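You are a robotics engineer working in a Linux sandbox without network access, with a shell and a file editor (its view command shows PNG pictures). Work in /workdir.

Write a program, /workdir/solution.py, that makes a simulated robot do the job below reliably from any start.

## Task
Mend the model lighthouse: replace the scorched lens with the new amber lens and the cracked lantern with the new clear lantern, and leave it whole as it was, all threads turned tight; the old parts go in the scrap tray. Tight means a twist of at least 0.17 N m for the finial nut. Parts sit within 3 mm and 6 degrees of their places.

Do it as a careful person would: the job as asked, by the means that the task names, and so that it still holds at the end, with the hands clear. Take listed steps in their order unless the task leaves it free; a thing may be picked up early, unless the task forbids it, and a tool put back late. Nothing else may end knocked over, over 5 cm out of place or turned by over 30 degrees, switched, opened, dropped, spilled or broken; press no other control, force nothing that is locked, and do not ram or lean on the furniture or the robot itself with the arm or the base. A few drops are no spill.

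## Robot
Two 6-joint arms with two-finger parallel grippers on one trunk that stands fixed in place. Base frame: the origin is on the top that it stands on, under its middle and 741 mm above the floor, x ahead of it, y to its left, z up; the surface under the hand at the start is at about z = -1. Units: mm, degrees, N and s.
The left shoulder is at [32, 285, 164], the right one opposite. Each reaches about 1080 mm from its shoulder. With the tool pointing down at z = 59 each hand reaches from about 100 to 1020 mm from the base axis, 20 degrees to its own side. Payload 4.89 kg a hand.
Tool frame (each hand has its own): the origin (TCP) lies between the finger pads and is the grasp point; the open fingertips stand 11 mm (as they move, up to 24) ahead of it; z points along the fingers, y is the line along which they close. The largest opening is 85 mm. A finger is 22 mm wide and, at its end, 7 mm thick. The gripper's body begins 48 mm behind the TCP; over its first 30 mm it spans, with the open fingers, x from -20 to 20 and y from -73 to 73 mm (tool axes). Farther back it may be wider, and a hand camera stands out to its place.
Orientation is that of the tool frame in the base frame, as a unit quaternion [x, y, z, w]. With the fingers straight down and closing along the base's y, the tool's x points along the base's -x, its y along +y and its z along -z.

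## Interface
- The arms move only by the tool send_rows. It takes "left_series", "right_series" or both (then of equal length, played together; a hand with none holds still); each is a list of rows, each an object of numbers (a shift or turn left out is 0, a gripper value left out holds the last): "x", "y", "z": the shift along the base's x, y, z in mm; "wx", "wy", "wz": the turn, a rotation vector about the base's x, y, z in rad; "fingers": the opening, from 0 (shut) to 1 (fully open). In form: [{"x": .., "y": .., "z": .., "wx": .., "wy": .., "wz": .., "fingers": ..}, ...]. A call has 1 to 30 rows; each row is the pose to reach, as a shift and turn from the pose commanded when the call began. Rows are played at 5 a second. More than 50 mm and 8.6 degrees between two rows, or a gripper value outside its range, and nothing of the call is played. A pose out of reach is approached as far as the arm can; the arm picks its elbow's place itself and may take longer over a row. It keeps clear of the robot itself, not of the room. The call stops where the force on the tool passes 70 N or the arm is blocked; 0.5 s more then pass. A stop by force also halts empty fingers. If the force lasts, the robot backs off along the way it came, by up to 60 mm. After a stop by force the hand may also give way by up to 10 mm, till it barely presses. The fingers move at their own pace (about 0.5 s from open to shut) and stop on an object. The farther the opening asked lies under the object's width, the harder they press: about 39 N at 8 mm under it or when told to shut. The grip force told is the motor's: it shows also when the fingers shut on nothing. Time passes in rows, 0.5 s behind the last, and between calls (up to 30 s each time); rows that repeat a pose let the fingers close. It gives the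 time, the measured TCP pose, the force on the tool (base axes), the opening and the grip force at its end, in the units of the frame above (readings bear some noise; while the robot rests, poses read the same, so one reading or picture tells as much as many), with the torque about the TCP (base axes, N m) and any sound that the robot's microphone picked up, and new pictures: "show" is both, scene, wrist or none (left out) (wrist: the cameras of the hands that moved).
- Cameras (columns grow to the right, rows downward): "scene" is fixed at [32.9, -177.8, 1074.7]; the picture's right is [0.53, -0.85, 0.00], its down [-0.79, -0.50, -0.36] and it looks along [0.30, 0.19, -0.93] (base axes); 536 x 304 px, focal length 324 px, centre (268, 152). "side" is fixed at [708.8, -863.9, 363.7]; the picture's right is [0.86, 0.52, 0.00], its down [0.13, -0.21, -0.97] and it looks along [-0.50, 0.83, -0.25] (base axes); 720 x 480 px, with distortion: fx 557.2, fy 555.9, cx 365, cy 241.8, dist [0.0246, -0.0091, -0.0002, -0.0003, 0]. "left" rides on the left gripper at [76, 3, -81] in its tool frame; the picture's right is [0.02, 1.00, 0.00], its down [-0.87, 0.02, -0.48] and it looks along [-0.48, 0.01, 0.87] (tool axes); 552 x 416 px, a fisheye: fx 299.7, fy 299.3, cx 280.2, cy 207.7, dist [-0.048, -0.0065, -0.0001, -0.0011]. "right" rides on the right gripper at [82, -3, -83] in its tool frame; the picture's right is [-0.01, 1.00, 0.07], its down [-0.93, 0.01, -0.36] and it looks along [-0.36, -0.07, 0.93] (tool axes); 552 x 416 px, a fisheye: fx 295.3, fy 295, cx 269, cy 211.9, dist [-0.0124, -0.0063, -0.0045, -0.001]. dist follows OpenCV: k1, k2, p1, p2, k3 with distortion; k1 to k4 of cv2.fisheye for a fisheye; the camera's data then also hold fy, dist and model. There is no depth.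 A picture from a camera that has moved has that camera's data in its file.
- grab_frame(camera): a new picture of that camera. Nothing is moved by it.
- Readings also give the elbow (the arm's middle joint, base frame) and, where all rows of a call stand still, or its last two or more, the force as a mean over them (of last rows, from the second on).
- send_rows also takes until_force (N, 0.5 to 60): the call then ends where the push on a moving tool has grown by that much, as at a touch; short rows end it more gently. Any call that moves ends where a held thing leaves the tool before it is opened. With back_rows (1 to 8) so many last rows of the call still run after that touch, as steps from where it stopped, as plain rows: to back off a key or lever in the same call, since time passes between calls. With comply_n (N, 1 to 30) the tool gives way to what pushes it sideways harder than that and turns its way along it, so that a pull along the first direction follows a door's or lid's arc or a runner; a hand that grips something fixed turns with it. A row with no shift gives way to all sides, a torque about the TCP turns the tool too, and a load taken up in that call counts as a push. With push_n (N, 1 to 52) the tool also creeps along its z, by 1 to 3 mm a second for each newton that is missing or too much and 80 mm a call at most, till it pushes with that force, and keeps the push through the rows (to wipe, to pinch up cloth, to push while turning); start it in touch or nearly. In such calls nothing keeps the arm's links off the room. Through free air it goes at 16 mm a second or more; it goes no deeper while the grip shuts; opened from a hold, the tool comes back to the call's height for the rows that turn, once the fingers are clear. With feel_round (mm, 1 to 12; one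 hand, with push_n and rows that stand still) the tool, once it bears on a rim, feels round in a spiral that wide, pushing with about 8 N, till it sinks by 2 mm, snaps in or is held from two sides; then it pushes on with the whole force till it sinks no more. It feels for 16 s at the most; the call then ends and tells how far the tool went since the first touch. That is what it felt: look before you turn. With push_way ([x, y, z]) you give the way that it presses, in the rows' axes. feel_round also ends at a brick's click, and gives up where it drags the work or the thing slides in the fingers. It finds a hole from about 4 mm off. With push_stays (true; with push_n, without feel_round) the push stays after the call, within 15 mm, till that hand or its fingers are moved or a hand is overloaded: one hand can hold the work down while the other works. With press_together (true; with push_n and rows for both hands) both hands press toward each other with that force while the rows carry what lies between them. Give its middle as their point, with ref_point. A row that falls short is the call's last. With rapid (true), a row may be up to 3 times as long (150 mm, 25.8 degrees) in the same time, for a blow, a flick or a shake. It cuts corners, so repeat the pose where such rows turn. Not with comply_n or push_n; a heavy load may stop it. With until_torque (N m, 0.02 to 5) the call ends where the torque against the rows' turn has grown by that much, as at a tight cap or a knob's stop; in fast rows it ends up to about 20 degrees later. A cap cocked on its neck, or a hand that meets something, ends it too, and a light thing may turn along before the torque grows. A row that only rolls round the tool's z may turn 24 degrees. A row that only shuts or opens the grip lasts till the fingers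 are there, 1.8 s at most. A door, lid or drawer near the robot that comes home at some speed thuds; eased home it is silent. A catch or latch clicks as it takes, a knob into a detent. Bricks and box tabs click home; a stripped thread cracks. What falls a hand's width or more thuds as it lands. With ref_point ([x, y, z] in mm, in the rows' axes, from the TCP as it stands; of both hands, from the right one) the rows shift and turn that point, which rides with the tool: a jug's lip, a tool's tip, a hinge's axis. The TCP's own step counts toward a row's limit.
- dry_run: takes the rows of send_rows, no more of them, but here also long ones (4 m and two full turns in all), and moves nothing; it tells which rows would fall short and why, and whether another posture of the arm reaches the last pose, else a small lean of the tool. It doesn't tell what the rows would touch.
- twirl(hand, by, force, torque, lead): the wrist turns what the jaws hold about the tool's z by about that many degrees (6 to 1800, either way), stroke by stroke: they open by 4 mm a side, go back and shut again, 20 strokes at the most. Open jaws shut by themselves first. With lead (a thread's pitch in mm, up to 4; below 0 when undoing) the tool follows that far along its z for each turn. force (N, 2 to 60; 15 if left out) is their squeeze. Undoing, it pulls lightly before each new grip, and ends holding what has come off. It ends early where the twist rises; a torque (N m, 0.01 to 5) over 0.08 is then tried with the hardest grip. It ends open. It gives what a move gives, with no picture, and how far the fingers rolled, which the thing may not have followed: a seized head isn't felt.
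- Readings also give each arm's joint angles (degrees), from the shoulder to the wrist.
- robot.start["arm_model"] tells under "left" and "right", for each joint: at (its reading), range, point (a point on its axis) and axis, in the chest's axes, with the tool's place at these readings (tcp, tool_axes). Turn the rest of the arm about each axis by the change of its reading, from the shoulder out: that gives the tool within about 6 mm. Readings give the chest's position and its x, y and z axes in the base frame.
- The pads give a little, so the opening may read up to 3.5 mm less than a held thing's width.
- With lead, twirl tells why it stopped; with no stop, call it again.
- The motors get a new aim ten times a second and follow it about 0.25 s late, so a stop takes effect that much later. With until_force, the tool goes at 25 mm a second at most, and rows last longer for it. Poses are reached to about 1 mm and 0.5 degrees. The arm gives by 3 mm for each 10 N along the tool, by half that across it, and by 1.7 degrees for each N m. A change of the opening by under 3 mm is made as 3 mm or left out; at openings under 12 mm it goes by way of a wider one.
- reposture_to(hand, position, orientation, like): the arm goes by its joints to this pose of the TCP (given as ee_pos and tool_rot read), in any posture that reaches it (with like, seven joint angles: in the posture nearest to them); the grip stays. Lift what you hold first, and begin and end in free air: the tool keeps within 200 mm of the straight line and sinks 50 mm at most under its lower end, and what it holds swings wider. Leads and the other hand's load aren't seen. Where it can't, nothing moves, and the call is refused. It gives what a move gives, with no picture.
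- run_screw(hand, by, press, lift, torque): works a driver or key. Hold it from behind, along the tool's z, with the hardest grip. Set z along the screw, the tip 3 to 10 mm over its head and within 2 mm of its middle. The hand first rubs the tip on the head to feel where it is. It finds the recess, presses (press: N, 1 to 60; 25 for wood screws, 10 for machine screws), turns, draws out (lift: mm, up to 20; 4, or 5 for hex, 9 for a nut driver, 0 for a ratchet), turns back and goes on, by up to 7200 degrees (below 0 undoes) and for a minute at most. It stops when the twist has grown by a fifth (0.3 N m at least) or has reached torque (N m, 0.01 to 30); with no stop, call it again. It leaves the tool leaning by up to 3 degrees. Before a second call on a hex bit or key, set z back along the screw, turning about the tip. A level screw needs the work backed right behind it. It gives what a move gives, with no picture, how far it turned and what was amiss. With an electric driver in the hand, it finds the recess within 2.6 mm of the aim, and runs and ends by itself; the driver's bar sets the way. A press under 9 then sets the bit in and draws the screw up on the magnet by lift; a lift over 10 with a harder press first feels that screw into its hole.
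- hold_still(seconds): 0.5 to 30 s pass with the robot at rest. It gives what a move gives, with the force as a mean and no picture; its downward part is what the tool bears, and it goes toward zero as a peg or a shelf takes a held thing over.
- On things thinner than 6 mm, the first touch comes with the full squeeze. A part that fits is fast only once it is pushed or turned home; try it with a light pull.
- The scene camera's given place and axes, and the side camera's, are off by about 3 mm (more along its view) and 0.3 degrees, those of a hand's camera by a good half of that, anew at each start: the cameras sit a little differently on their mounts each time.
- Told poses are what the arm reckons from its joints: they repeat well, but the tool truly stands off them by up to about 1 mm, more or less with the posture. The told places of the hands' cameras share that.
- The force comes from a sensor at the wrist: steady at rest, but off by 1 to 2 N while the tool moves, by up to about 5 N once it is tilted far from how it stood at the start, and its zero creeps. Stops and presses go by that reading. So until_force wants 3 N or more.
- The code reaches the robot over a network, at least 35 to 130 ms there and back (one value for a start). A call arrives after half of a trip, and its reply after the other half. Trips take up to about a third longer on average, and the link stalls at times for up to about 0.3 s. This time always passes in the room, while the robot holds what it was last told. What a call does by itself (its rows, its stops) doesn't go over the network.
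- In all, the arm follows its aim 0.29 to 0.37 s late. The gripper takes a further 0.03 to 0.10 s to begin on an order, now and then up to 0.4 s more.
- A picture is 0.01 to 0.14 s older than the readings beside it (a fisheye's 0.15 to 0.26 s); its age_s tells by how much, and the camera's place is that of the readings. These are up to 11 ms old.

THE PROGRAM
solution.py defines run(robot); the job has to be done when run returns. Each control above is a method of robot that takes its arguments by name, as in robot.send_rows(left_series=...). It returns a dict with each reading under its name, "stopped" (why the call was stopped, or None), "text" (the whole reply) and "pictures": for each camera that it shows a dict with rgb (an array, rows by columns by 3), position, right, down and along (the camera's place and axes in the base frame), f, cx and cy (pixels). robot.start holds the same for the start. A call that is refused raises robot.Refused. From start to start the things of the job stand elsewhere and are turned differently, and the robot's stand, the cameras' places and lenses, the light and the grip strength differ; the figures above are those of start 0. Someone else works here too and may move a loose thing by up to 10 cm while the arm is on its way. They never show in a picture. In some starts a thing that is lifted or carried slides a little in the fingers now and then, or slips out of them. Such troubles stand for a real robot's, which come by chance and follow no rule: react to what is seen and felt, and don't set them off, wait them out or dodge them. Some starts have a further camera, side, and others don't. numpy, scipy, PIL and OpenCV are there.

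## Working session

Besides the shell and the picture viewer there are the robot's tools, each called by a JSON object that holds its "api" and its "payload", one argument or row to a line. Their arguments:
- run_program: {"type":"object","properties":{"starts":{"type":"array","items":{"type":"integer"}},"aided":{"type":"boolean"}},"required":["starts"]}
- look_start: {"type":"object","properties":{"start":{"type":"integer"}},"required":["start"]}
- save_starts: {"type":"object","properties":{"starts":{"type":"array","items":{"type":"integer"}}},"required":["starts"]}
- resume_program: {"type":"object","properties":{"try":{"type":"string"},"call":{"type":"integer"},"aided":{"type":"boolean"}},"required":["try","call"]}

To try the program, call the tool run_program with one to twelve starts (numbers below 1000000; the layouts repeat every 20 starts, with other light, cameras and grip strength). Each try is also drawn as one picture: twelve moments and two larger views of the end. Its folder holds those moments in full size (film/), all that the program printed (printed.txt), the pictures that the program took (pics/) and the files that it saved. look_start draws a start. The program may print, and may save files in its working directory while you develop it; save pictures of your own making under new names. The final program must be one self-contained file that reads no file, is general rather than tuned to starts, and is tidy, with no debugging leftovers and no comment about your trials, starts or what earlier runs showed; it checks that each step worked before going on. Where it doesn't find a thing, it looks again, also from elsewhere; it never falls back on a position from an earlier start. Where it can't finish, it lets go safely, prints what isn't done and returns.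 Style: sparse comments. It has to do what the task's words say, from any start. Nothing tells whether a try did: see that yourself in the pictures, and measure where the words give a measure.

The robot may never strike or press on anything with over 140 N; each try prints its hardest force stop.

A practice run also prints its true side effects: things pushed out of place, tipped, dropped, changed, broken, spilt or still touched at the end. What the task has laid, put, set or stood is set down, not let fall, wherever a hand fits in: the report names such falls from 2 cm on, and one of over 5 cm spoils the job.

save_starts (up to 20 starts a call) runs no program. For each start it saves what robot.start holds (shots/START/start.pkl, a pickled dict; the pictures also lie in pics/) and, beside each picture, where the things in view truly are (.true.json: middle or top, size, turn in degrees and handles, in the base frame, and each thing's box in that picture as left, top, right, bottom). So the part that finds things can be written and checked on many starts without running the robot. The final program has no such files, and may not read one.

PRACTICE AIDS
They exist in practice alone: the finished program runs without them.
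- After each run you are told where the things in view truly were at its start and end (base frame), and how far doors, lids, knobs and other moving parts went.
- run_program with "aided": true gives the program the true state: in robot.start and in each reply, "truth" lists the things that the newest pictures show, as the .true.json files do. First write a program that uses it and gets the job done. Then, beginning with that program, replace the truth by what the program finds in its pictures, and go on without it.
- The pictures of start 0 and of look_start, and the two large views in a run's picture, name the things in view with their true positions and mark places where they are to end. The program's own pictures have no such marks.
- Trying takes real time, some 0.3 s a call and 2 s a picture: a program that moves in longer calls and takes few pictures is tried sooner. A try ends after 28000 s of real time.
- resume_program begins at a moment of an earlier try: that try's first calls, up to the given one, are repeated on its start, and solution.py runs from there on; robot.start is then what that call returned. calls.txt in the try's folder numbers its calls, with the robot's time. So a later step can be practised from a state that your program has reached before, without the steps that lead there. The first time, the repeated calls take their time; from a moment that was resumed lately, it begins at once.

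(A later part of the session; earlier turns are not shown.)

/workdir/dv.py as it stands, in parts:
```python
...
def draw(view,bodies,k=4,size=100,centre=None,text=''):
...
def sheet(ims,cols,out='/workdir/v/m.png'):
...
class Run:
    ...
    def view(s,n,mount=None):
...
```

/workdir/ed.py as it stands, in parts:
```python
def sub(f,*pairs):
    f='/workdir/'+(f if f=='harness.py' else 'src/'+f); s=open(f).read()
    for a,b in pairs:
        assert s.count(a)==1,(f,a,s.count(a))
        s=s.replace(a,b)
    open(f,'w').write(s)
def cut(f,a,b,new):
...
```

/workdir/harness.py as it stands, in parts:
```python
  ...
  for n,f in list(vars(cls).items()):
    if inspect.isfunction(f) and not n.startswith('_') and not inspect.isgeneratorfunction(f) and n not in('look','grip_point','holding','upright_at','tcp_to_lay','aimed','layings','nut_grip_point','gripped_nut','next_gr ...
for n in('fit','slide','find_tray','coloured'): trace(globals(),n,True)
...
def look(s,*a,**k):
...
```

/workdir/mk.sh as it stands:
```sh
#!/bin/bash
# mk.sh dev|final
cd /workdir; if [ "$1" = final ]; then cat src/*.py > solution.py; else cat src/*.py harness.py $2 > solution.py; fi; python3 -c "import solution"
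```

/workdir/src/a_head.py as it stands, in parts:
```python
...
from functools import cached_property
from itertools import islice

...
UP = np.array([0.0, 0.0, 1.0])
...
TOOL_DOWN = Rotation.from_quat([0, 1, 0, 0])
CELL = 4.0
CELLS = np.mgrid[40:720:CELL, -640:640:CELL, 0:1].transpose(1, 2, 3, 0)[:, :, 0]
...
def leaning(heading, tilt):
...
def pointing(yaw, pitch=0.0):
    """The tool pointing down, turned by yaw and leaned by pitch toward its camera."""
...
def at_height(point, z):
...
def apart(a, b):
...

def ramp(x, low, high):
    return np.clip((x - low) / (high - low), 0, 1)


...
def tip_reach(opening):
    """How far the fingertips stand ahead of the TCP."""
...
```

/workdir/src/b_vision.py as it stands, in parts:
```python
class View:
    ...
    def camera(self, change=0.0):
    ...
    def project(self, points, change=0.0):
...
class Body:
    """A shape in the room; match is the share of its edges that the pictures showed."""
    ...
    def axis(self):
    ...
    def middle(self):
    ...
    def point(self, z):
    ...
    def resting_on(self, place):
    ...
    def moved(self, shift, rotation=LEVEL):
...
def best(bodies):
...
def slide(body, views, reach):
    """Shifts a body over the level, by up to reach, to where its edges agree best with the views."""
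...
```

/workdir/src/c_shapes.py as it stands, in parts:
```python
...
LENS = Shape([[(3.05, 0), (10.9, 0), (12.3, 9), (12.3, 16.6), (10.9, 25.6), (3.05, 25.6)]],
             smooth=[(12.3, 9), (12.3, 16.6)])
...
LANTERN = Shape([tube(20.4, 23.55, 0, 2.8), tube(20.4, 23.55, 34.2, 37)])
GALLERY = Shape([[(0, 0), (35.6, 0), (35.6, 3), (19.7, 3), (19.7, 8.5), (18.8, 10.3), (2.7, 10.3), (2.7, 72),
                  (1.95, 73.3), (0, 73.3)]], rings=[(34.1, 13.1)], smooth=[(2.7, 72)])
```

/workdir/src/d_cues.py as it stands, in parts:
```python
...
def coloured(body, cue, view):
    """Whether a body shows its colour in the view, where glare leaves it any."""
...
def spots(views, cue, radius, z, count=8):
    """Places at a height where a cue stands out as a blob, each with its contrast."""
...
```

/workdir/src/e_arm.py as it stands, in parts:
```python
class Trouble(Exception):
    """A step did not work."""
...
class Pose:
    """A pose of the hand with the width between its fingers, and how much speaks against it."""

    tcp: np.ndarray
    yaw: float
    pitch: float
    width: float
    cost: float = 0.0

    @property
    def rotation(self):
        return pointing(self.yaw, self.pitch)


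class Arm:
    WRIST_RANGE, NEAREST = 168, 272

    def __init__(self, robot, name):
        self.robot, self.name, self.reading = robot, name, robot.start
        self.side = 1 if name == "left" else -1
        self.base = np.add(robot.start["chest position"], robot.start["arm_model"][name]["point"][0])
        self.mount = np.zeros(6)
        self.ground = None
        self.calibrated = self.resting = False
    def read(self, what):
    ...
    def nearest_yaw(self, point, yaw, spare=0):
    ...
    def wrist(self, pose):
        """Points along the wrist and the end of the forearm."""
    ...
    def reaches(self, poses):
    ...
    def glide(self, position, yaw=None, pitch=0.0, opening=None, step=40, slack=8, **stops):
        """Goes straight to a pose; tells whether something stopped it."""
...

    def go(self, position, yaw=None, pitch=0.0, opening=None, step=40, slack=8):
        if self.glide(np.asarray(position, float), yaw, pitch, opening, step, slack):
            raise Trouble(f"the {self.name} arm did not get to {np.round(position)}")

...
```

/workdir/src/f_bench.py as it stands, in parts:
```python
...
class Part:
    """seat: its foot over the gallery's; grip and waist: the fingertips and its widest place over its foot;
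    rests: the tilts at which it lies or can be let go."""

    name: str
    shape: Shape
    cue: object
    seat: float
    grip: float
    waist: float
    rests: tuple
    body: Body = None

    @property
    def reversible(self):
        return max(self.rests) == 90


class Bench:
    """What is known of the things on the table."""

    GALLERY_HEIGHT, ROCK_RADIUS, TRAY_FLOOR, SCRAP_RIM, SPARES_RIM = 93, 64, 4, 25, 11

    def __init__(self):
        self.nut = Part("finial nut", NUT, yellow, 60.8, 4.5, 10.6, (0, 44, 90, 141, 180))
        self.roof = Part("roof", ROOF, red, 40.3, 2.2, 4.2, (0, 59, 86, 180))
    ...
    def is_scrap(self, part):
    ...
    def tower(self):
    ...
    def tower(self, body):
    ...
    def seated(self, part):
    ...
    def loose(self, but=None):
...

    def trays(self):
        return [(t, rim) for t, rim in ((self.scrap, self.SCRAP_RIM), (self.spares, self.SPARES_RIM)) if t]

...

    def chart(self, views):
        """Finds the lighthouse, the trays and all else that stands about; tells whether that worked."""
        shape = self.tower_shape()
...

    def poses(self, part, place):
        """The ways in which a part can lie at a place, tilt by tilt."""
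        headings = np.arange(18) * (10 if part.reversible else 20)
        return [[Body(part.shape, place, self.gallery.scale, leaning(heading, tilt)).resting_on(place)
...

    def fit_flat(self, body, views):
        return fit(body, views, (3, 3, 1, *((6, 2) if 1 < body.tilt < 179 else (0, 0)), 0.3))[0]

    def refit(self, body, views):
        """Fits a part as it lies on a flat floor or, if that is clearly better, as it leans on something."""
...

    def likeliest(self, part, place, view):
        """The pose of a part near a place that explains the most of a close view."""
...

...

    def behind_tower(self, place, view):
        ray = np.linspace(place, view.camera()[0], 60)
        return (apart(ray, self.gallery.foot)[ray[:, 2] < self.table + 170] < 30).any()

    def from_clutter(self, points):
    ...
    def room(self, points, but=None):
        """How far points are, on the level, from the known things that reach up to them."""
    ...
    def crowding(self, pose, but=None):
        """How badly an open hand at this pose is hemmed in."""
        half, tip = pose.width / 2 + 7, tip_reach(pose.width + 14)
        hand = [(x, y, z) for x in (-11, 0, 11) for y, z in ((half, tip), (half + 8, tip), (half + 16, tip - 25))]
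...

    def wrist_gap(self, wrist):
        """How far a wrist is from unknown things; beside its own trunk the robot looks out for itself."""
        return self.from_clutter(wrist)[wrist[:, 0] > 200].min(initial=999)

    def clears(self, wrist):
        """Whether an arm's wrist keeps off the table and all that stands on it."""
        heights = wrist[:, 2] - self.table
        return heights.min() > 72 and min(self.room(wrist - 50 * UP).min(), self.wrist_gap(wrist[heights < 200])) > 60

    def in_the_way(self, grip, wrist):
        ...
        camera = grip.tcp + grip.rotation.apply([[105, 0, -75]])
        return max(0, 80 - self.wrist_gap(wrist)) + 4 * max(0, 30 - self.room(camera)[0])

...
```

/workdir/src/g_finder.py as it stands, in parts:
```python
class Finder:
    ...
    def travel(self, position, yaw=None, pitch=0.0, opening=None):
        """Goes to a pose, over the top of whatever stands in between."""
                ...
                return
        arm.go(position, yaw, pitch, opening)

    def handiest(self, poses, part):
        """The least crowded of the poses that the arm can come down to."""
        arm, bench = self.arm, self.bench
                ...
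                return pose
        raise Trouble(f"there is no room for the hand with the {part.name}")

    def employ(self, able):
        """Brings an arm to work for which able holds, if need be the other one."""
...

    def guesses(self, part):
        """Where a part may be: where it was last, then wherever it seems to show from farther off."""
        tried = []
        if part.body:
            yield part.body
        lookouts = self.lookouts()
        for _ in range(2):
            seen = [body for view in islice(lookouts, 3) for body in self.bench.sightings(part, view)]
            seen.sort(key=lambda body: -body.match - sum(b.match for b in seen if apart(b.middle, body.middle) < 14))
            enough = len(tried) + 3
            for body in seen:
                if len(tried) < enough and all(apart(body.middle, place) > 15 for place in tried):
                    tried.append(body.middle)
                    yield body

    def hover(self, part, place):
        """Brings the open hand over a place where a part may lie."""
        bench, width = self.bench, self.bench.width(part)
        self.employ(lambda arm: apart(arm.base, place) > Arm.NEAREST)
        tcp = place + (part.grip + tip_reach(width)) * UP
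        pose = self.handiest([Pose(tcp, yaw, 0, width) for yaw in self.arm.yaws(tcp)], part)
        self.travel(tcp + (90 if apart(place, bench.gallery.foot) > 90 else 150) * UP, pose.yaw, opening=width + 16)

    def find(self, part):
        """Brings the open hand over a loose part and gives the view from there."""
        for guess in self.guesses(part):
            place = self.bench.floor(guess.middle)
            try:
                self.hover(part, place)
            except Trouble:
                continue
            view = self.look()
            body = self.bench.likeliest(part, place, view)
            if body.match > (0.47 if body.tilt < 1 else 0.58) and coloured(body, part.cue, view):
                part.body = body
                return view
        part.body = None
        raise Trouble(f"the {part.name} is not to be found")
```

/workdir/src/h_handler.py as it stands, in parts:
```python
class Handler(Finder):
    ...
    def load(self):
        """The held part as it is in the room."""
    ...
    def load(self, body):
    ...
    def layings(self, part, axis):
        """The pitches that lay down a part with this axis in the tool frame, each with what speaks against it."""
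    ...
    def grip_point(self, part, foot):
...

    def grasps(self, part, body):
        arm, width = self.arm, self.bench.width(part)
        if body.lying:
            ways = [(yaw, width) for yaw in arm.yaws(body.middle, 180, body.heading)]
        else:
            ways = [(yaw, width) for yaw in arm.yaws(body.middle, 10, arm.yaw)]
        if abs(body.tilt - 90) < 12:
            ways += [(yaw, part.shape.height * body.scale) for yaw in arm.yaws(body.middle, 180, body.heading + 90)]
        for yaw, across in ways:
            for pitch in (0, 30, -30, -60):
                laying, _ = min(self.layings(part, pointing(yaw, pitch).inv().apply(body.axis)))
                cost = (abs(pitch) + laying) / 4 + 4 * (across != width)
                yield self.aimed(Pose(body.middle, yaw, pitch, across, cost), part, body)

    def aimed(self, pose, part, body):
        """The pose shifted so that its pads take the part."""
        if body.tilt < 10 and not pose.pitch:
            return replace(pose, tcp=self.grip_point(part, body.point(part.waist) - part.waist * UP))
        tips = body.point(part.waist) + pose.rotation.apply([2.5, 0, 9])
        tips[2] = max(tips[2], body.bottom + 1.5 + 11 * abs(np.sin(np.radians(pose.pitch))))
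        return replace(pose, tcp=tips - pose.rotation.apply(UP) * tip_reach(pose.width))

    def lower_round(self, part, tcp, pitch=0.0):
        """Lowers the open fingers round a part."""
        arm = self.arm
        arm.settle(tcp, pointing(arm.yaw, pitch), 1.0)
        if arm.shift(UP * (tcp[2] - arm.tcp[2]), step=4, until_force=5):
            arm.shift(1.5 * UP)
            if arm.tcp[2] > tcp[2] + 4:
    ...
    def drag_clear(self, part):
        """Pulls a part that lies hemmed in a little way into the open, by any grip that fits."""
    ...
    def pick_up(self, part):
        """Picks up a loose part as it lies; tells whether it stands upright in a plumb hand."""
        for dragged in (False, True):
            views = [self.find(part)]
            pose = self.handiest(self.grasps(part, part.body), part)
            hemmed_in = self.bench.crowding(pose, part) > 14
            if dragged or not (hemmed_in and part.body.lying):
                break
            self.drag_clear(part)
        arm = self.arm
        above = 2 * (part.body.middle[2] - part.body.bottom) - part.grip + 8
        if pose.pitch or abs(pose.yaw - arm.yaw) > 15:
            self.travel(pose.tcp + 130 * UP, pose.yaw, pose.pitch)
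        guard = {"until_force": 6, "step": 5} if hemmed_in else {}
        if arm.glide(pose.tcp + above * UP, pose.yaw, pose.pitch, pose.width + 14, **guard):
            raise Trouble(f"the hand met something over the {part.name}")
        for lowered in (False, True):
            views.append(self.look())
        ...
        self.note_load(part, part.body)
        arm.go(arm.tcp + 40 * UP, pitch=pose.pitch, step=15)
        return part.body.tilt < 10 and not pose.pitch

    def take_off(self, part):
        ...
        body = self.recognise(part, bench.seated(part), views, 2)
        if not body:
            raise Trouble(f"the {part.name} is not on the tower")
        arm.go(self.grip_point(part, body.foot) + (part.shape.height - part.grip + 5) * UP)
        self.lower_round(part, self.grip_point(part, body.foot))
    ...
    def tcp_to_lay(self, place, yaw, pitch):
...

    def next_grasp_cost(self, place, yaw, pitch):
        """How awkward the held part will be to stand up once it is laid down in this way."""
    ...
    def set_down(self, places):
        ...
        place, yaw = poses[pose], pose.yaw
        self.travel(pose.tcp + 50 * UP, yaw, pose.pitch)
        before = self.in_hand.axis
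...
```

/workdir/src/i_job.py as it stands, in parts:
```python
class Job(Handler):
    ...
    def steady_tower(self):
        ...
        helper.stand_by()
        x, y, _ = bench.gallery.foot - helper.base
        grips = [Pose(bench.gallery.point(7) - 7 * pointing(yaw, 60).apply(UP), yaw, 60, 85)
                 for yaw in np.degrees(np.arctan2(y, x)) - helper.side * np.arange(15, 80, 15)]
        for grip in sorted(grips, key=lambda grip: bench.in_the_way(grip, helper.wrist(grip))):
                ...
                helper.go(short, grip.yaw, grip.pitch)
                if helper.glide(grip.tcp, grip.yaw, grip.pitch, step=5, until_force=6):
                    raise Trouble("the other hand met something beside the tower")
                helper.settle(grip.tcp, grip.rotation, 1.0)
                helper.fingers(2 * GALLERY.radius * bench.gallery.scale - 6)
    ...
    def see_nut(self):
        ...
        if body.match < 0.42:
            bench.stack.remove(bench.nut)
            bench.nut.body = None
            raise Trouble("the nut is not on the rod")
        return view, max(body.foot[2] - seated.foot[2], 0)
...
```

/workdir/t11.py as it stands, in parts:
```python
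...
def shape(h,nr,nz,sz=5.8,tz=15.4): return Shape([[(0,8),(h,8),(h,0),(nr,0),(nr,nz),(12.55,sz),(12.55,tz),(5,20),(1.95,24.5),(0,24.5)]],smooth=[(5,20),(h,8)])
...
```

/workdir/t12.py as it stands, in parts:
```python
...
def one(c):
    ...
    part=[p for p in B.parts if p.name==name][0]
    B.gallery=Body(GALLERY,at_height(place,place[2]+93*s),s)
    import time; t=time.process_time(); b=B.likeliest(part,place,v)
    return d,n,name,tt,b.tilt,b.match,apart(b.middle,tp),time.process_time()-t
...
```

View /workdir/v/m.png

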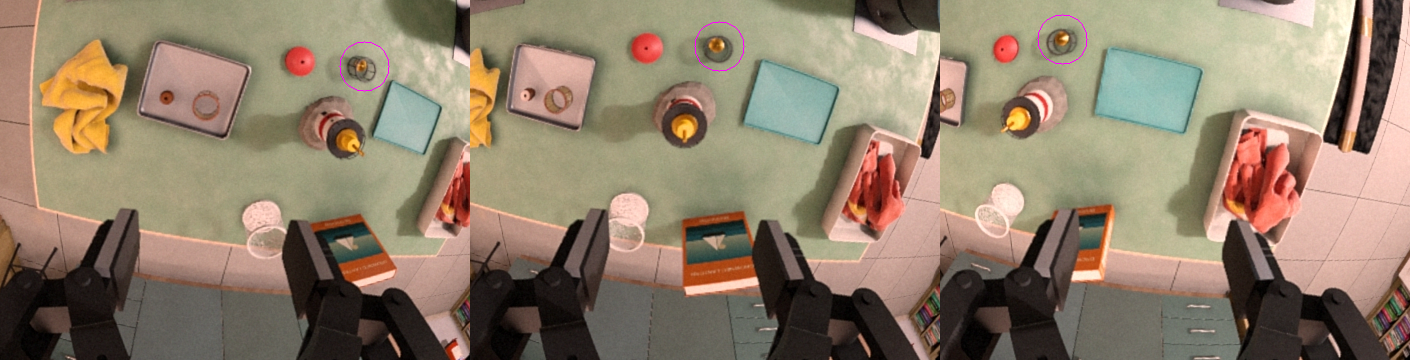

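```bash
cd /workdir && cp -r src src_v2 && python3 - <<'E'
from ed import *
sub('e_arm.py',('''    """A pose of the hand with the width between its fingers, and how much speaks against it."""
''','''    """A pose of the hand with the width between its fingers, how much speaks against it and the pose to follow."""
'''),('''    cost: float = 0.0

    @property
    def rotation(self):
        return pointing(self.yaw, self.pitch)
''','''    cost: float = 0.0
    then: "Pose" = None

    @property
    def rotation(self):
        return pointing(self.yaw, self.pitch)

    @property
    def outline(self):
        """Points on the opened fingers, the gripper's body and the camera."""
        half, tip = self.width / 2 + 7, tip_reach(self.width + 14)
        hand = [(x, y, z) for x in (-11, 0, 11) for y, z in ((half, tip), (half + 8, tip), (half + 16, tip - 25))]
        hand += [(x, y, z) for x in (-20, 20) for y, z in ((max(half + 30, 64), tip - 55), (74, -70))]
        hand += [(-40, 0, -80), (-35, 25, -80), (60, 25, -60), (85, 0, -60), (110, 25, -60)]
        return self.tcp + self.rotation.apply(np.vstack([hand, np.multiply(hand, [1, -1, 1])]))
'''))
cut('f_bench.py','        half, tip = pose.width / 2 + 7','    def wrist_gap','''        points = pose.outline
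        gap = self.room(points, but).min()
        return max(0, 14 - gap, 14 - 3 * gap) + np.clip(40 - self.from_clutter(points), 0, None).mean() / 2

''')
sub('f_bench.py',('''    def chart(self, views):''','''    def aloft(self, point):
        """Whether a loose part at this point lies on the tower."""
        return apart(point, self.gallery.foot) < GALLERY.radius - 4

    def vacant(self, point, part):
        """Whether the other parts leave room for this one at a point; a lantern may stand round a small one."""
        others = [body for body in self.loose(part) if body.shape.radius > part.shape.radius - 6]
        return all(apart(point, body.middle) > body.shape.radius for body in others)

    def chart(self, views):'''))
cut('f_bench.py','        headings = np.arange(18)','    def fit_flat','''        for tilt in range(0, 91, 18) if self.aloft(place) else part.rests:
            headings = np.arange(18 if tilt % 180 else 1) * (10 if part.reversible and tilt == 90 else 20)
            yield [Body(part.shape, place, self.gallery.scale, leaning(h, tilt)).resting_on(place) for h in headings]

''')
cut('f_bench.py','    def likeliest','    def behind_tower','''    def likeliest(self, part, place, views):
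        """The pose of a part near a place that explains the most of some close views."""
        def evidence(body):
            return body.match * sum(len(body.outline(view)[0]) for view in views) ** 0.35

        found, reach = [], 28 if self.aloft(place) else part.shape.radius + 6
        for poses in self.poses(part, place):
            slid = sorted((slide(pose, [view], reach) for pose in poses for view in views), key=lambda b: -b.match)
            found += sorted((self.fit_flat(body, views) for body in slid[:8]), key=evidence)[-3:]
        if best(found).match < 0.6:
            found = [self.refit(body, views) for body in found]
        return max(found, key=evidence)

    def sightings(self, part, view):
        """Where a part seems to lie in a view from afar."""
        found = []
        for place, _ in spots([view], part.cue, part.shape.radius, self.table + part.shape.height / 2, 40):
            if self.from_clutter(place[None])[0] > 20 and self.vacant(place, part) and self.in_sight(place, view):
                found.append(best(slide(pose, [view], 16) for pose in sum(self.poses(part, self.floor(place)), [])))
        return [body for body in found if body.match > 0.2]

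''')
sub('f_bench.py',('''    def behind_tower(self, place, view):
        ray = np.linspace(place, view.camera()[0], 60)
        return (apart(ray, self.gallery.foot)[ray[:, 2] < self.table + 170] < 30).any()''','''    def in_sight(self, place, view):
        ray = np.linspace(place, view.camera()[0], 60)
        return not self.aloft(ray[ray[:, 2] < self.table + 170]).any()'''))
sub('g_finder.py',('''                return
        arm.go(position, yaw, pitch, opening)
''','''                return
        wary = position[2] < 280 and bench.from_clutter(Pose(position, yaw, pitch, 50).outline).min() < 10
        arm.go(position, yaw, pitch, opening, **GENTLY if wary else {})

    def gets_to(self, pose):
        """Whether the arm can come down to a pose."""
        arm = self.arm
        angles = np.linspace([arm.nearest_yaw(pose.tcp, arm.yaw), 0], [pose.yaw, pose.pitch], 4)
        above = [(at_height(pose.tcp, 250), pointing(*a)) for a in angles]
        return arm.reaches(above + [(pose.tcp - 3 * UP, pose.rotation)])

    def ranked(self, poses, part):
        """The poses that leave room for the wrist, with their crowding added to their cost, the best first."""
        poses = [replace(pose, cost=pose.cost + self.bench.crowding(pose, part)) for pose in poses
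                 if abs(pose.pitch) < 20 or self.bench.clears(self.arm.wrist(pose))]
        return sorted(poses, key=lambda pose: pose.cost + abs(pose.yaw - self.arm.yaw) / 60)
'''))
cut('g_finder.py','        """The least crowded of the poses','        raise Trouble(f"there is no room','''        for pose in self.ranked(poses, part)[:60]:
            if self.gets_to(pose) and (not pose.then or self.gets_to(pose.then)):
                return pose
''')
cut('g_finder.py','    def guesses(self','        part.body = None\n        raise Trouble(f"the {part.name} is not to be found")','''    def guesses(self, part):
        """Where a lost part may be: wherever it seems to show from farther off, or on the tower."""
        tried, lookouts = [], self.lookouts()
        for _ in range(2):
            seen = [body for view in islice(lookouts, 3) for body in self.bench.sightings(part, view)]
            seen.sort(key=lambda body: -body.match - sum(b.match for b in seen if apart(b.middle, body.middle) < 14))
            enough = len(tried) + 3
            for body in seen:
                if len(tried) < enough and all(apart(body.middle, place) > 15 for place in tried):
                    tried.append(body.middle)
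                    yield body
            yield self.bench.seated(part)

    def look_down_on(self, part, place, shunned_yaw=np.inf):
        """Brings the open hand over a place where a part may lie, and gives the view from there."""
        bench, width = self.bench, self.bench.width(part)
        self.employ(lambda arm: apart(arm.base, place) > Arm.NEAREST)
        tcp = place + (part.grip + tip_reach(width)) * UP
        yaws = [yaw for yaw in self.arm.yaws(tcp) if not abs(yaw - shunned_yaw) < 80]
        pose = self.handiest([Pose(tcp, yaw, 0, width) for yaw in yaws], part)
        z = max(tcp[2] + 90, bench.table + 180 * (apart(place, bench.gallery.foot) < 90))
        self.travel(at_height(tcp, z), pose.yaw, opening=width + 16)
        return self.look()

    def find(self, part):
        """Brings the open hand over a loose part and gives the views of it: two, unless it stands as it was left."""
        bench = self.bench
        for guess in chain([part.body] if part.body else [], self.guesses(part)):
            place = at_height(guess.middle, guess.bottom) if bench.aloft(guess.middle) else bench.floor(guess.middle)
            try:
                views = [self.look_down_on(part, place)]
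                body = bench.likeliest(part, place, views)
                if body.match > 0.35 and (guess is not part.body or body.tilt > 1):
                    views.append(self.look_down_on(part, at_height(body.middle, place[2]), self.arm.yaw))
                    body = bench.likeliest(part, place, views)
            except Trouble:
                continue
            clear = body.match > (0.47 if body.tilt < 1 else 0.53)
            if clear and bench.vacant(body.middle, part) and any(coloured(body, part.cue, view) for view in views):
                part.body = body
                return views
''')
sub('a_head.py',('import islice','import chain, islice'),('CELL = 4.0','GENTLY = {"step": 5, "until_force": 6}\nCELL = 4.0'))
sub('e_arm.py',('''    def go(self, position, yaw=None, pitch=0.0, opening=None, step=40, slack=8):
        if self.glide(np.asarray(position, float), yaw, pitch, opening, step, slack):''','''    def go(self, position, yaw=None, pitch=0.0, opening=None, **manner):
        if self.glide(np.asarray(position, float), yaw, pitch, opening, **manner):'''))
sub('a_head.py',('''def ramp(''','''def heading_of(v):
    return np.degrees(np.arctan2(v[1], v[0]))


def ramp('''))
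sub('b_vision.py',('''    @property
    def heading(self):
        return np.degrees(np.arctan2(self.axis[1], self.axis[0]))

''',''))
sub('i_job.py',('''        x, y, _ = bench.gallery.foot - helper.base
''',''),("np.degrees(np.arctan2(y, x)) - helper.side","heading_of(bench.gallery.foot - helper.base) - helper.side"),
('''                if helper.glide(grip.tcp, grip.yaw, grip.pitch, step=5, until_force=6):
                    raise Trouble("the other hand met something beside the tower")
''','''                helper.go(grip.tcp, grip.yaw, grip.pitch, **GENTLY)
'''))
cut('h_handler.py','    def grasps(self','    def lower_round','''    def grasps(self, part, body):
        """The ways to take a part; those after which it cannot be laid down more upright cost the most."""
        arm, bench, width = self.arm, self.bench, self.bench.width(part)
        if bench.aloft(body.middle):
            yaws = arm.yaws(body.middle, 180, heading_of(body.middle - bench.gallery.foot))
            return [self.aimed(Pose(body.middle, yaw, 0, width), part, body) for yaw in yaws]
        spacing = (180, heading_of(body.axis)) if body.lying else (10, arm.yaw)
        ways, poses = [(yaw, width) for yaw in arm.yaws(body.middle, *spacing)], []
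        if abs(body.tilt - 90) < 12:
            length = part.shape.height * body.scale
            ways += [(yaw, length) for yaw in arm.yaws(body.middle, 180, heading_of(body.axis) + 90)]
        for (yaw, across), pitch in product(ways, (0, 30, -30, -60)):
            laying, _ = min(self.layings(part, pointing(yaw, pitch).inv().apply(body.axis)))
            idle = body.lying and laying > body.tilt - 15 and not bench.is_scrap(part)
            cost = (abs(pitch) + laying) / 4 + 4 * (across != width) + 10 * idle
            poses.append(self.aimed(Pose(body.middle, yaw, pitch, across, cost), part, body))
        return poses

    def aimed(self, pose, part, body):
        """The pose shifted so that its pads take the part."""
        if body.tilt < 10 and not pose.pitch:
            return replace(pose, tcp=self.grip_point(part, body.point(part.waist) - part.waist * UP))
        floor = self.bench.gallery.point(Bench.RAIL)[2] if self.bench.aloft(body.middle) else body.bottom
        tips = body.point(part.waist) + pose.rotation.apply([2.5, 0, 9])
        tips[2] = max(tips[2], floor + 1.5 + 11 * abs(np.sin(np.radians(pose.pitch))))
        return replace(pose, tcp=tips - pose.rotation.apply(UP) * tip_reach(pose.width))

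''')
sub('f_bench.py',("GALLERY_HEIGHT, ROCK_RADIUS, TRAY_FLOOR, SCRAP_RIM, SPARES_RIM = 93, 64,","GALLERY_HEIGHT, RAIL, ROCK_RADIUS, TRAY_FLOOR, SCRAP_RIM, SPARES_RIM = 93, 14, 64,"))
cut('h_handler.py','        for dragged in (False, True):','        for lowered in','''        for dragged in (False, True):
            views = self.find(part)
            pose = self.handiest(self.grasps(part, part.body), part)
            hemmed_in, aloft = self.bench.crowding(pose, part) > 14, self.bench.aloft(part.body.middle)
            if dragged or aloft or not (hemmed_in and part.body.lying):
                break
            self.drag_clear(part)
        arm = self.arm
        above = 2 * (part.body.middle[2] - part.body.bottom) - part.grip + 8
        if pose.pitch or abs(pose.yaw - arm.yaw) > 15:
            self.travel(pose.tcp + 130 * UP, pose.yaw, pose.pitch)
        wary = hemmed_in or self.bench.near_clutter(pose)
        arm.go(pose.tcp + above * UP, pose.yaw, pose.pitch, pose.width + 14, **GENTLY if wary else {})
''')
sub('h_handler.py',('''        arm.go(arm.tcp + 40 * UP, pitch=pose.pitch, step=15)
''','''        arm.go(arm.tcp + (75 if aloft else 40) * UP, pitch=pose.pitch, **GENTLY if aloft else {"step": 15})
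'''),('''        if not body:
            raise Trouble(f"the {part.name} is not on the tower")''','''        if not body:
            bench.lose(part)
            raise Trouble(f"the {part.name} is not on the rod")'''))
sub('g_finder.py',("bench.from_clutter(Pose(position, yaw, pitch, 50).outline).min() < 10","bench.near_clutter(Pose(position, yaw, pitch, 50))"))
sub('f_bench.py',('''    def wrist_gap(''','''    def near_clutter(self, pose):
        points = pose.outline
        return self.clutter_gap(points[points[:, 2] < self.table + 280]) < 10

    def wrist_gap('''),('''    def wrist_gap(self, wrist):
        """How far a wrist is from unknown things; beside its own trunk the robot looks out for itself."""
        return self.from_clutter(wrist)[wrist[:, 0] > 200].min(initial=999)''','''    def clutter_gap(self, points):
        """How far points keep from unknown things; beside its own trunk the robot looks out for itself."""
        return self.from_clutter(points)[points[:, 0] > 200].min(initial=999)'''),
('''        return heights.min() > 72 and min(self.room(wrist - 50 * UP).min(), self.wrist_gap(wrist[heights < 200])) > 60''','''        gap = min(self.room(wrist - 50 * UP).min(), self.clutter_gap(wrist[heights < 200]))
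        return heights.min() > 72 and gap > 60'''),("80 - self.wrist_gap(wrist)","80 - self.clutter_gap(wrist)"),
('''    def trays(self):''','''    def lose(self, part):
        self.stack.remove(part)
        part.body = None

    def trays(self):'''))
sub('g_finder.py',("wary = position[2] < 280 and bench","wary = bench"))
sub('i_job.py',('''            bench.stack.remove(bench.nut)
            bench.nut.body = None
''','''            bench.lose(bench.nut)
'''))
cut('h_handler.py','    def next_grasp_cost','        self.travel(pose.tcp + 50 * UP, yaw','''    def laying_pose(self, place, yaw, pitch, cost):
        """The pose that lays the held part down, with the grasp that is then to stand it up."""
        part, body = self.held, self.in_hand.moved(0, pointing(yaw, pitch)).resting_on(place)
        pose = Pose(self.tcp_to_lay(place, yaw, pitch), yaw, pitch, self.held_width, cost)
        if not body.lying or self.bench.is_scrap(part):
            return pose
        then = self.ranked([grasp for grasp in self.grasps(part, body) if grasp.pitch >= 0], part)[0]
        return replace(pose, cost=cost + 2 * then.cost, then=then)

    def set_down(self, places):
        """Sets the held part down on the handiest of the places, as upright as the hand can."""
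        part, arm = self.held, self.arm
        pose = self.handiest([self.laying_pose(place, yaw, pitch, 2 * rank + cost) for rank, place in enumerate(places)
                              for cost, pitch in self.layings(part, self.in_hand.axis)
                              for yaw in arm.yaws(place, 15)], part)
        yaw = pose.yaw
        place = pose.tcp - self.tcp_to_lay(0, yaw, pose.pitch)
''')
sub('harness.py',("'next_grasp_cost',","'laying_pose','grasps','ranked','gets_to',"))
E
./mk.sh dev; cat x_on.py; sed -i 's/B.likeliest(part,place,v)/B.likeliest(part,place,[v])/; s/B.gallery=Body(GALLERY,at_height(place,place\[2\]+93\*s),s)/B.gallery=Body(GALLERY,at_height([0,0],place[2]+93*s),s)/' t12.py
```

```text
CASES={'044_start42':(179,(128,106)),'044_start45':(134,(412,0)),'044_start55':(135,(395,69)),'044_start40':(274,(288,-319))}
def _run(robot):
    for r,(call,lost) in CASES.items():
        v=[v for v in pickle.load(open(f'/workdir/runs/{r}/views.pkl','rb')) if v[0]==call][0]
        if np.linalg.norm(v[2][0]-robot.start[v[1]+'_ee_pos'])<3: return carry_on(robot,r,call,lost)
_lk=Bench.likeliest
def lk(s,part,*a):
    r=_lk(s,part,*a); t=H.T.get(NAMES[part.name])
    if t: note(' lies',t['centre'],t['tilt'],'seen t%.0f m%.2f'%(r.tilt,r.match))
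    return r
Bench.likeliest=lk
```

```bash
cd /workdir && python3 - <<'E'
import pickle
for r,a in (('049_start71',265),('049_start73',257),('049_start61',371),('049_start72',274),('049_start68',351)):
    print(r,[v[0] for v in pickle.load(open(f'runs/{r}/views.pkl','rb')) if a-14<v[0]<a+12])
E
```

```text
049_start71 [254, 257, 263, 264, 271, 275]
049_start73 [246, 249, 255, 256, 263, 267]
049_start61 [360, 363, 369, 370, 377, 381]
049_start72 [264, 267, 270, 281, 285]
049_start68 [340, 343, 349, 350, 357, 361]
```

```bash
cd /workdir && sed -i "s/^CASES=.*/CASES={'049_start71':(271,None),'049_start73':(263,None),'049_start61':(377,None),'049_start72':(281,None),'044_start55':(135,(395,69)),'044_start40':(274,(288,-319))}/" x_on.py && ./mk.sh dev x_on.py
```

```text
(no output)
```

{"api": "resume_program", "payload": {
  "try": "049_start71",
  "call": 271,
  "aided": true
}}

```text
start 71: the program ran to its end; ended at 384 s after 34 calls; force stops 0; side effects: lh lens is still touched; picture: runs/050_start71/film.png
truly, at the start (base frame, mm): lighthouse tower middle [301.0, 1.0, 79.0], turned -74.0 degrees; amber lens middle [269.0, 210.0, 15.0], turned 151.0 degrees; clear lantern middle [276.0, 160.0, 21.0], turned 31.0 degrees; lantern roof middle [300.0, 1.0, 139.0], turned -74.0 degrees; finial nut middle [300.0, 1.0, 160.0], turned -74.0 degrees; cracked lantern middle [300.0, 1.0, 110.0], turned -74.0 degrees; scrap tray top [276.0, -234.0, 3.0], turned -120.0 degrees; book middle [581.0, -317.0, 98.0], turned 87.0 degrees; water jug middle [533.0, 132.0, 104.0], turned -117.0 degrees; red t-shirt middle [370.0, 421.0, 40.0], its own corners (two of the hem, then the upper outer ends) [[365.0, 495.0, 4.0], [387.0, 411.0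, 4.0], [268.0, 398.0, 4.0], [447.0, 482.0, 4.0]], the middle of its top edge [305.0, 343.0, 7.0], 16% lying open; shirt basket middle [361.0, 424.0, 29.0], turned -175.0 degrees; polishing cloth middle [411.0, -500.0, 16.0], its own corners [[491.0, -513.0, -1.0], [502.0, -438.0, 11.0], [303.0, -508.0, -1.0], [393.0, -617.0, 0.0]], 29% lying open
truly, at the end (base frame, mm): lighthouse tower middle [301.0, 1.0, 79.0], turned -74.0 degrees; amber lens middle [302.0, 16.0, 186.0], turned 175.0 degrees; clear lantern middle [276.0, 160.0, 21.0], turned 31.0 degrees; lantern roof middle [192.0, -79.0, 9.0], turned -98.0 degrees; finial nut middle [392.0, -99.0, 11.0], turned 121.0 degrees; scorched lens middle [244.0, -214.0, 15.0], turned -86.0 degrees; cracked lantern middle [301.0, -207.0, 21.0], turned 125.0 degrees; scrap tray top [276.0, -234.0, 3.0], turned -120.0 degrees; spares tray middle [266.0, 183.0, 4.0], turned -75.0 degrees; water jug middle [533.0, 132.0, 104.0], turned -117.0 degrees; scrap tray middle [276.0, -234.0, 12.0], turned -120.0 degrees; red t-shirt middle [370.0, 421.0, 40.0], its own corners (two of the hem, then the upper outer ends) [[365.0, 495.0, 4.0], [387.0, 411.0, 4.0], [268.0, 398.0, 4.0], [447.0, 482.0, 4.0]], the middle of its top edge [305.0, 343.0, 7.0], 16% lying open; book middle [581.0, -317.0, 98.0], turned 87.0 degrees
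[15]  lies [302.0, 17.0, 111.0] 90 seen t89 m0.66
[21]  lies [302.0, 17.0, 111.0] 90 seen t90 m0.64
[34] enumerate(places)
                          ~~~~~~~~~~~~~~~~^^^^^^^^^^^^^^^^^^^^^^^^^^^^^^^^^^^^
  File "solution.py", line 1255, in laying_pose
    then = self.ranked([grasp for grasp in self.grasps(part, body) if grasp.pitch >= 0], part)[0]
                                           ~~~~~~~~~~~^^^^^^^^^^^^
  File "solution.py", line 1121, in grasps
    for (yaw, across), pitch in product(ways, (0, 30, -30, -60)):
                                ^^^^^^^
NameError: name 'product' is not defined

cpu 8
```

{"api": "resume_program", "payload": {
  "try": "049_start73",
  "call": 263,
  "aided": true
}}

```text
start 73: the program ran to its end; ended at 426 s after 77 calls; force stops 0; side effects: none; picture: runs/051_start73/film.png
truly, at the start (base frame, mm): lighthouse tower middle [315.0, 18.0, 77.0], turned -122.0 degrees; amber lens middle [324.0, 235.0, 14.0], turned -47.0 degrees; clear lantern middle [310.0, 144.0, 20.0], turned 4.0 degrees; lantern roof middle [315.0, 18.0, 135.0], turned -122.0 degrees; finial nut middle [315.0, 18.0, 156.0], turned -122.0 degrees; cracked lantern middle [315.0, 18.0, 107.0], turned -122.0 degrees; scrap tray top [332.0, -275.0, 3.0], turned -117.0 degrees; water jug middle [537.0, 220.0, 103.0], turned -6.0 degrees; red t-shirt middle [424.0, 450.0, 40.0], its own corners (two of the hem, then the upper outer ends) [[422.0, 524.0, 4.0], [441.0, 439.0, 4.0], [321.0, 431.0, 3.0], [504.0, 507.0, 3.0]], the middle of its top edge [355.0, 376.0, 7.0], 16% lying open; shirt basket middle [415.0, 454.0, 27.0], turned -178.0 degrees; spares tray middle [308.0, 202.0, 4.0], turned -88.0 degrees; scrap tray middle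 [332.0, -275.0, 11.0], turned -117.0 degrees
truly, at the end (base frame, mm): lighthouse tower middle [315.0, 18.0, 77.0], turned -122.0 degrees; amber lens middle [436.0, -47.0, 10.0], turned 3.0 degrees; clear lantern middle [310.0, 144.0, 20.0], turned 4.0 degrees; lantern roof middle [260.0, -104.0, 8.0], turned -128.0 degrees; finial nut middle [373.0, -103.0, 10.0], turned 81.0 degrees; scorched lens middle [331.0, -321.0, 15.0], turned -129.0 degrees; cracked lantern middle [363.0, -253.0, 20.0], turned -152.0 degrees; scrap tray top [332.0, -275.0, 3.0], turned -117.0 degrees; scrap tray middle [332.0, -275.0, 11.0], turned -117.0 degrees; water jug middle [537.0, 220.0, 103.0], turned -6.0 degrees; spares tray middle [308.0, 202.0, 4.0], turned -88.0 degrees; polishing cloth middle [423.0, -472.0, 16.0], its own corners [[502.0, -489.0, -1.0], [516.0, -414.0, 11.0], [314.0, -475.0, -1.0], [399.0, -588.0, -1.0]], 29% lying open
[15]  lies [297.0, 33.0, 108.0] 34 seen t90 m0.61
[21]  lies [297.0, 33.0, 108.0] 34 seen t90 m0.46
[27]  lies [297.0, 33.0, 108.0] 34 seen t90 m0.65
[33]  lies [297.0, 33.0, 108.0] 34 seen t89 m0.46
[39]  lies [297.0, 33.0, 108.0] 34 seen t36 m0.77
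[45]  lies [297.0, 33.0, 108.0] 34 seen t34 m0.89
[77]  lies [436.0, -47.0, 10.0] 0 seen t0 m0.95
[77]  self.pick_up(part) or bench.is_scrap(part):
       ~~~~~~~~~~~~^^^^^^
  File "solution.py", line 1667, in g
    try: r=f(*a,**k)
           ~^^^^^^^^
  File "solution.py", line 1166, in pick_up
    pose = self.handiest(self.grasps(part, part.body), part)
                         ~~~~~~~~~~~^^^^^^^^^^^^^^^^^
  File "solution.py", line 1121, in grasps
    for (yaw, across), pitch in product(ways, (0, 30, -30, -60)):
                                ^^^^^^^
NameError: name 'product' is not defined

cpu 9
```

{"api": "resume_program", "payload": {
  "try": "049_start61",
  "call": 377,
  "aided": true
}}

```text
start 61: the program ran to its end; ended at 514 s after 21 calls; force stops 0; side effects: lh lantern was dropped, not set down; picture: runs/052_start61/film.png
truly, at the start (base frame, mm): lighthouse tower middle [367.0, 8.0, 79.0], turned -49.0 degrees; amber lens middle [346.0, 240.0, 13.0], turned 144.0 degrees; clear lantern middle [335.0, 171.0, 19.0], turned 170.0 degrees; lantern roof middle [367.0, 7.0, 140.0], turned -49.0 degrees; finial nut middle [367.0, 7.0, 163.0], turned -49.0 degrees; cracked lantern middle [367.0, 7.0, 111.0], turned -49.0 degrees; scrap tray top [328.0, -255.0, 0.0], turned -103.0 degrees; book middle [605.0, 92.0, 96.0], turned -167.0 degrees; pen pot middle [589.0, -92.0, 45.0], turned 100.0 degrees; red t-shirt middle [496.0, 451.0, 37.0], its own corners (two of the hem, then the upper outer ends) [[505.0, 524.0, 2.0], [511.0, 437.0, 2.0], [391.0, 446.0, 1.0], [583.0, 496.0, 1.0]], the middle of its top edge [417.0, 386.0, 5.0], 16% lying open; spares tray middle [331.0, 214.0, 1.0], turned -99.0 degrees;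 shirt basket middle [488.0, 455.0, 26.0], turned 174.0 degrees
truly, at the end (base frame, mm): 
[21]  self.pick_up(part) or bench.is_scrap(part):
       ~~~~~~~~~~~~^^^^^^
  File "solution.py", line 1667, in g
    try: r=f(*a,**k)
           ~^^^^^^^^
  File "solution.py", line 1166, in pick_up
    pose = self.handiest(self.grasps(part, part.body), part)
                         ~~~~~~~~~~~^^^^^^^^^^^^^^^^^
  File "solution.py", line 1121, in grasps
    for (yaw, across), pitch in product(ways, (0, 30, -30, -60)):
                                ^^^^^^^
NameError: name 'product' is not defined

cpu 5
```

{"api": "resume_program", "payload": {
  "try": "049_start72",
  "call": 281,
  "aided": true
}}

```text
start 72: the program ran to its end; ended at 374 s after 20 calls; force stops 0; side effects: none; picture: runs/053_start72/film.png
truly, at the start (base frame, mm): lighthouse tower middle [215.0, 10.0, 79.0], turned -97.0 degrees; amber lens middle [291.0, 262.0, 15.0], turned 9.0 degrees; clear lantern middle [253.0, 175.0, 20.0], turned -160.0 degrees; lantern roof middle [214.0, 10.0, 138.0], turned -97.0 degrees; finial nut middle [214.0, 10.0, 160.0], turned -97.0 degrees; cracked lantern middle [214.0, 10.0, 110.0], turned -97.0 degrees; scrap tray top [334.0, -259.0, 2.0], turned -74.0 degrees; small spray bottle middle [538.0, 202.0, 110.0], turned 21.0 degrees; red t-shirt middle [408.0, 444.0, 39.0], its own corners (two of the hem, then the upper outer ends) [[400.0, 518.0, 3.0], [425.0, 434.0, 3.0], [306.0, 418.0, 3.0], [483.0, 506.0, 3.0]], the middle of its top edge [344.0, 364.0, 6.0], 16% lying open; shirt basket middle [398.0, 447.0, 27.0], turned -174.0 degrees; spares tray middle [276.0, 207.0, 4.0], turned -98.0 degrees; scrap tray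 middle [334.0, -259.0, 10.0], turned -74.0 degrees
truly, at the end (base frame, mm): lighthouse tower middle [215.0, 10.0, 79.0], turned -97.0 degrees; amber lens middle [303.0, 239.0, 14.0], turned 174.0 degrees; clear lantern middle [253.0, 175.0, 20.0], turned -160.0 degrees; lantern roof middle [344.0, 32.0, 8.0], turned -89.0 degrees; finial nut middle [337.0, -48.0, 10.0], turned 155.0 degrees; scorched lens middle [341.0, -207.0, 14.0], turned -158.0 degrees; cracked lantern middle [360.0, -282.0, 20.0], turned -136.0 degrees; scrap tray top [334.0, -259.0, 2.0], turned -74.0 degrees; spares tray middle [276.0, 207.0, 4.0], turned -98.0 degrees; red t-shirt middle [408.0, 444.0, 39.0], its own corners (two of the hem, then the upper outer ends) [[400.0, 518.0, 3.0], [425.0, 434.0, 3.0], [306.0, 418.0, 3.0], [483.0, 506.0, 3.0]], the middle of its top edge [344.0, 364.0, 6.0], 16% lying open; small spray bottle middle [538.0, 202.0, 110.0], turned 21.0 degrees; shirt basket middle [398.0, 447.0, 27.0], turned -174.0 degrees
[14]  lies [303.0, 239.0, 14.0] 90 seen t90 m0.98
[20]  lies [303.0, 239.0, 14.0] 90 seen t90 m0.86
[20]  self.pick_up(part) or bench.is_scrap(part):
       ~~~~~~~~~~~~^^^^^^
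  File "solution.py", line 1667, in g
    try: r=f(*a,**k)
           ~^^^^^^^^
  File "solution.py", line 1166, in pick_up
    pose = self.handiest(self.grasps(part, part.body), part)
                         ~~~~~~~~~~~^^^^^^^^^^^^^^^^^
  File "solution.py", line 1121, in grasps
    for (yaw, across), pitch in product(ways, (0, 30, -30, -60)):
                                ^^^^^^^
NameError: name 'product' is not defined

cpu 1
```

```bash
cd /workdir && sed -i 's/import chain, islice/import chain, islice, product/' src/a_head.py && cat > lint.py <<'E'
import ast,builtins,re,collections
s=''.join(open(f).read() for f in sorted(__import__('glob').glob('/workdir/src/*.py'))); t=ast.parse(s)
bound=set(dir(builtins))
for n in ast.walk(t):
    if isinstance(n,(ast.FunctionDef,ast.ClassDef)): bound.add(n.name)
    elif isinstance(n,ast.Name) and isinstance(n.ctx,ast.Store): bound.add(n.id)
    elif isinstance(n,ast.arg): bound.add(n.arg)
    elif isinstance(n,ast.alias): bound.add(n.asname or n.name)
print('undefined',{n.id for n in ast.walk(t) if isinstance(n,ast.Name)}-bound)
w=collections.Counter(re.findall(r'\w+',s)); print('once',[b for b in bound-set(dir(builtins)) if w[b]==1])
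attrs={n.attr for n in ast.walk(t) if isinstance(n,ast.Attribute) and isinstance(n.ctx,ast.Store)}|bound
print('attrs',{n.attr for n in ast.walk(t) if isinstance(n,ast.Attribute) and n.attr not in attrs and ast.unparse(n.value).split('.')[-1] in('self','arm','bench','helper','body','part','pose','gallery','view','Bench','Arm','load','in_hand')})
print('long',[i+1 for i,l in enumerate(s.split('\n')) if len(l)>120],len(s.split('\n')))
E
python3 lint.py; ./mk.sh dev x_on.py
```

```text
undefined set()
once ['on_plane', 'run']
attrs {'setter'}
long [593] 1622
```

{"api": "resume_program", "payload": {
  "try": "049_start72",
  "call": 281,
  "aided": true
}}

```text
start 72: the program ran to its end; ended at 509 s after 150 calls; force stops 0; side effects: none; picture: runs/054_start72/film.png
truly, at the start (base frame, mm): lighthouse tower middle [215.0, 10.0, 79.0], turned -97.0 degrees; amber lens middle [291.0, 262.0, 15.0], turned 9.0 degrees; clear lantern middle [253.0, 175.0, 20.0], turned -160.0 degrees; lantern roof middle [214.0, 10.0, 138.0], turned -97.0 degrees; finial nut middle [214.0, 10.0, 160.0], turned -97.0 degrees; cracked lantern middle [214.0, 10.0, 110.0], turned -97.0 degrees; scrap tray top [334.0, -259.0, 2.0], turned -74.0 degrees; small spray bottle middle [538.0, 202.0, 110.0], turned 21.0 degrees; red t-shirt middle [408.0, 444.0, 39.0], its own corners (two of the hem, then the upper outer ends) [[400.0, 518.0, 3.0], [425.0, 434.0, 3.0], [306.0, 418.0, 3.0], [483.0, 506.0, 3.0]], the middle of its top edge [344.0, 364.0, 6.0], 16% lying open; shirt basket middle [398.0, 447.0, 27.0], turned -174.0 degrees; spares tray middle [276.0, 207.0, 4.0], turned -98.0 degrees; scrap tray middle [334.0, -259.0, 10.0], turned -74.0 degrees
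truly, at the end (base frame, mm): lighthouse tower middle [215.0, 10.0, 79.0], turned -97.0 degrees; amber lens middle [214.0, 10.0, 111.0], turned 85.0 degrees; clear lantern middle [253.0, 175.0, 20.0], turned -160.0 degrees; lantern roof middle [344.0, 32.0, 8.0], turned -89.0 degrees; finial nut middle [337.0, -48.0, 10.0], turned 155.0 degrees; scorched lens middle [341.0, -207.0, 14.0], turned -158.0 degrees; cracked lantern middle [360.0, -282.0, 20.0], turned -136.0 degrees; scrap tray top [334.0, -259.0, 2.0], turned -74.0 degrees; spares tray middle [276.0, 207.0, 4.0], turned -98.0 degrees; scrap tray middle [334.0, -259.0, 10.0], turned -74.0 degrees; small spray bottle middle [538.0, 202.0, 110.0], turned 21.0 degrees
[14]  lies [303.0, 239.0, 14.0] 90 seen t90 m0.98
[20]  lies [303.0, 239.0, 14.0] 90 seen t90 m0.83
[60]  lies [276.0, -108.0, 10.0] 90 seen t89 m0.97
[66]  lies [276.0, -108.0, 10.0] 90 seen t90 m0.95
[97]  lies [420.0, -56.0, 10.0] 179 seen t0 m0.98
[143] pecks amber lens 3
[150] fit the amber lens -> None
[150] amber lens@150 [214.0, 10.0, 111.0] z[99.0, 124.0] yaw85.0 tilt180
cpu 7
```

{"api": "resume_program", "payload": {
  "try": "049_start61",
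  "call": 377,
  "aided": true
}}

```text
start 61: the program ran to its end; ended at 560 s after 63 calls; force stops 0; side effects: none; picture: runs/055_start61/film.png
truly, at the start (base frame, mm): lighthouse tower middle [367.0, 8.0, 79.0], turned -49.0 degrees; amber lens middle [346.0, 240.0, 13.0], turned 144.0 degrees; clear lantern middle [335.0, 171.0, 19.0], turned 170.0 degrees; lantern roof middle [367.0, 7.0, 140.0], turned -49.0 degrees; finial nut middle [367.0, 7.0, 163.0], turned -49.0 degrees; cracked lantern middle [367.0, 7.0, 111.0], turned -49.0 degrees; scrap tray top [328.0, -255.0, 0.0], turned -103.0 degrees; book middle [605.0, 92.0, 96.0], turned -167.0 degrees; pen pot middle [589.0, -92.0, 45.0], turned 100.0 degrees; red t-shirt middle [496.0, 451.0, 37.0], its own corners (two of the hem, then the upper outer ends) [[505.0, 524.0, 2.0], [511.0, 437.0, 2.0], [391.0, 446.0, 1.0], [583.0, 496.0, 1.0]], the middle of its top edge [417.0, 386.0, 5.0], 16% lying open; spares tray middle [331.0, 214.0, 1.0], turned -99.0 degrees; shirt basket middle [488.0, 455.0, 26.0], turned 174.0 degrees
truly, at the end (base frame, mm): lighthouse tower middle [367.0, 8.0, 79.0], turned -49.0 degrees; amber lens middle [366.0, 8.0, 112.0], turned 110.0 degrees; clear lantern middle [366.0, 7.0, 111.0], turned -59.0 degrees; lantern roof middle [256.0, -67.0, 6.0], turned -65.0 degrees; finial nut middle [241.0, 52.0, 8.0], turned 169.0 degrees; scorched lens middle [344.0, -299.0, 13.0], turned -48.0 degrees; cracked lantern middle [353.0, -228.0, 19.0], turned -99.0 degrees; scrap tray top [328.0, -255.0, 0.0], turned -103.0 degrees; book middle [605.0, 92.0, 96.0], turned -167.0 degrees; spares tray middle [331.0, 214.0, 1.0], turned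 -99.0 degrees; pen pot middle [589.0, -92.0, 45.0], turned 100.0 degrees; scrap tray middle [328.0, -255.0, 8.0], turned -103.0 degrees
[63] fit the clear lantern -> None
[63] clear lantern@63 [366.0, 7.0, 111.0] z[92.0, 130.0] yaw-59.0 tilt180
cpu 6
```

```bash
cd /workdir && cat > t16.py <<'E'
from dv import *
ims=[]
for r,name,S in (('049_start72','amber lens',LENS),('054_start72','amber lens',LENS),('049_start61','clear lantern',LANTERN),('055_start61','clear lantern',LANTERN)):
    R=Run(r)
    for want in ((0,90) if r=='049_start72' else (0,) if r[:3]=='049' else (180,)):
        c=[(np.linalg.norm(m[2][0]-m[5][name]['centre']),m[0]) for m in R.meta if name in m[5] and abs(m[5][name]['tilt']-want)<3 and m[2][2]>2*S.radius+5 and m[2][0][2]<70]
        v=R.view(min(c)[1]); k=(3,96) if S is LENS else (1.8,160)
        ims.append(draw(v,[],*k,centre=v.project(np.array(v.T[name]['centre'])),text=f'{name} {want}'))
sheet(ims,5)
E
python3 t16.py
```

```text
Traceback (most recent call last):
  File "/workdir/t16.py", line 7, in <module>
    v=R.view(min(c)[1]); k=(3,96) if S is LENS else (1.8,160)
             ~~~^^^
ValueError: min() iterable argument is empty
```

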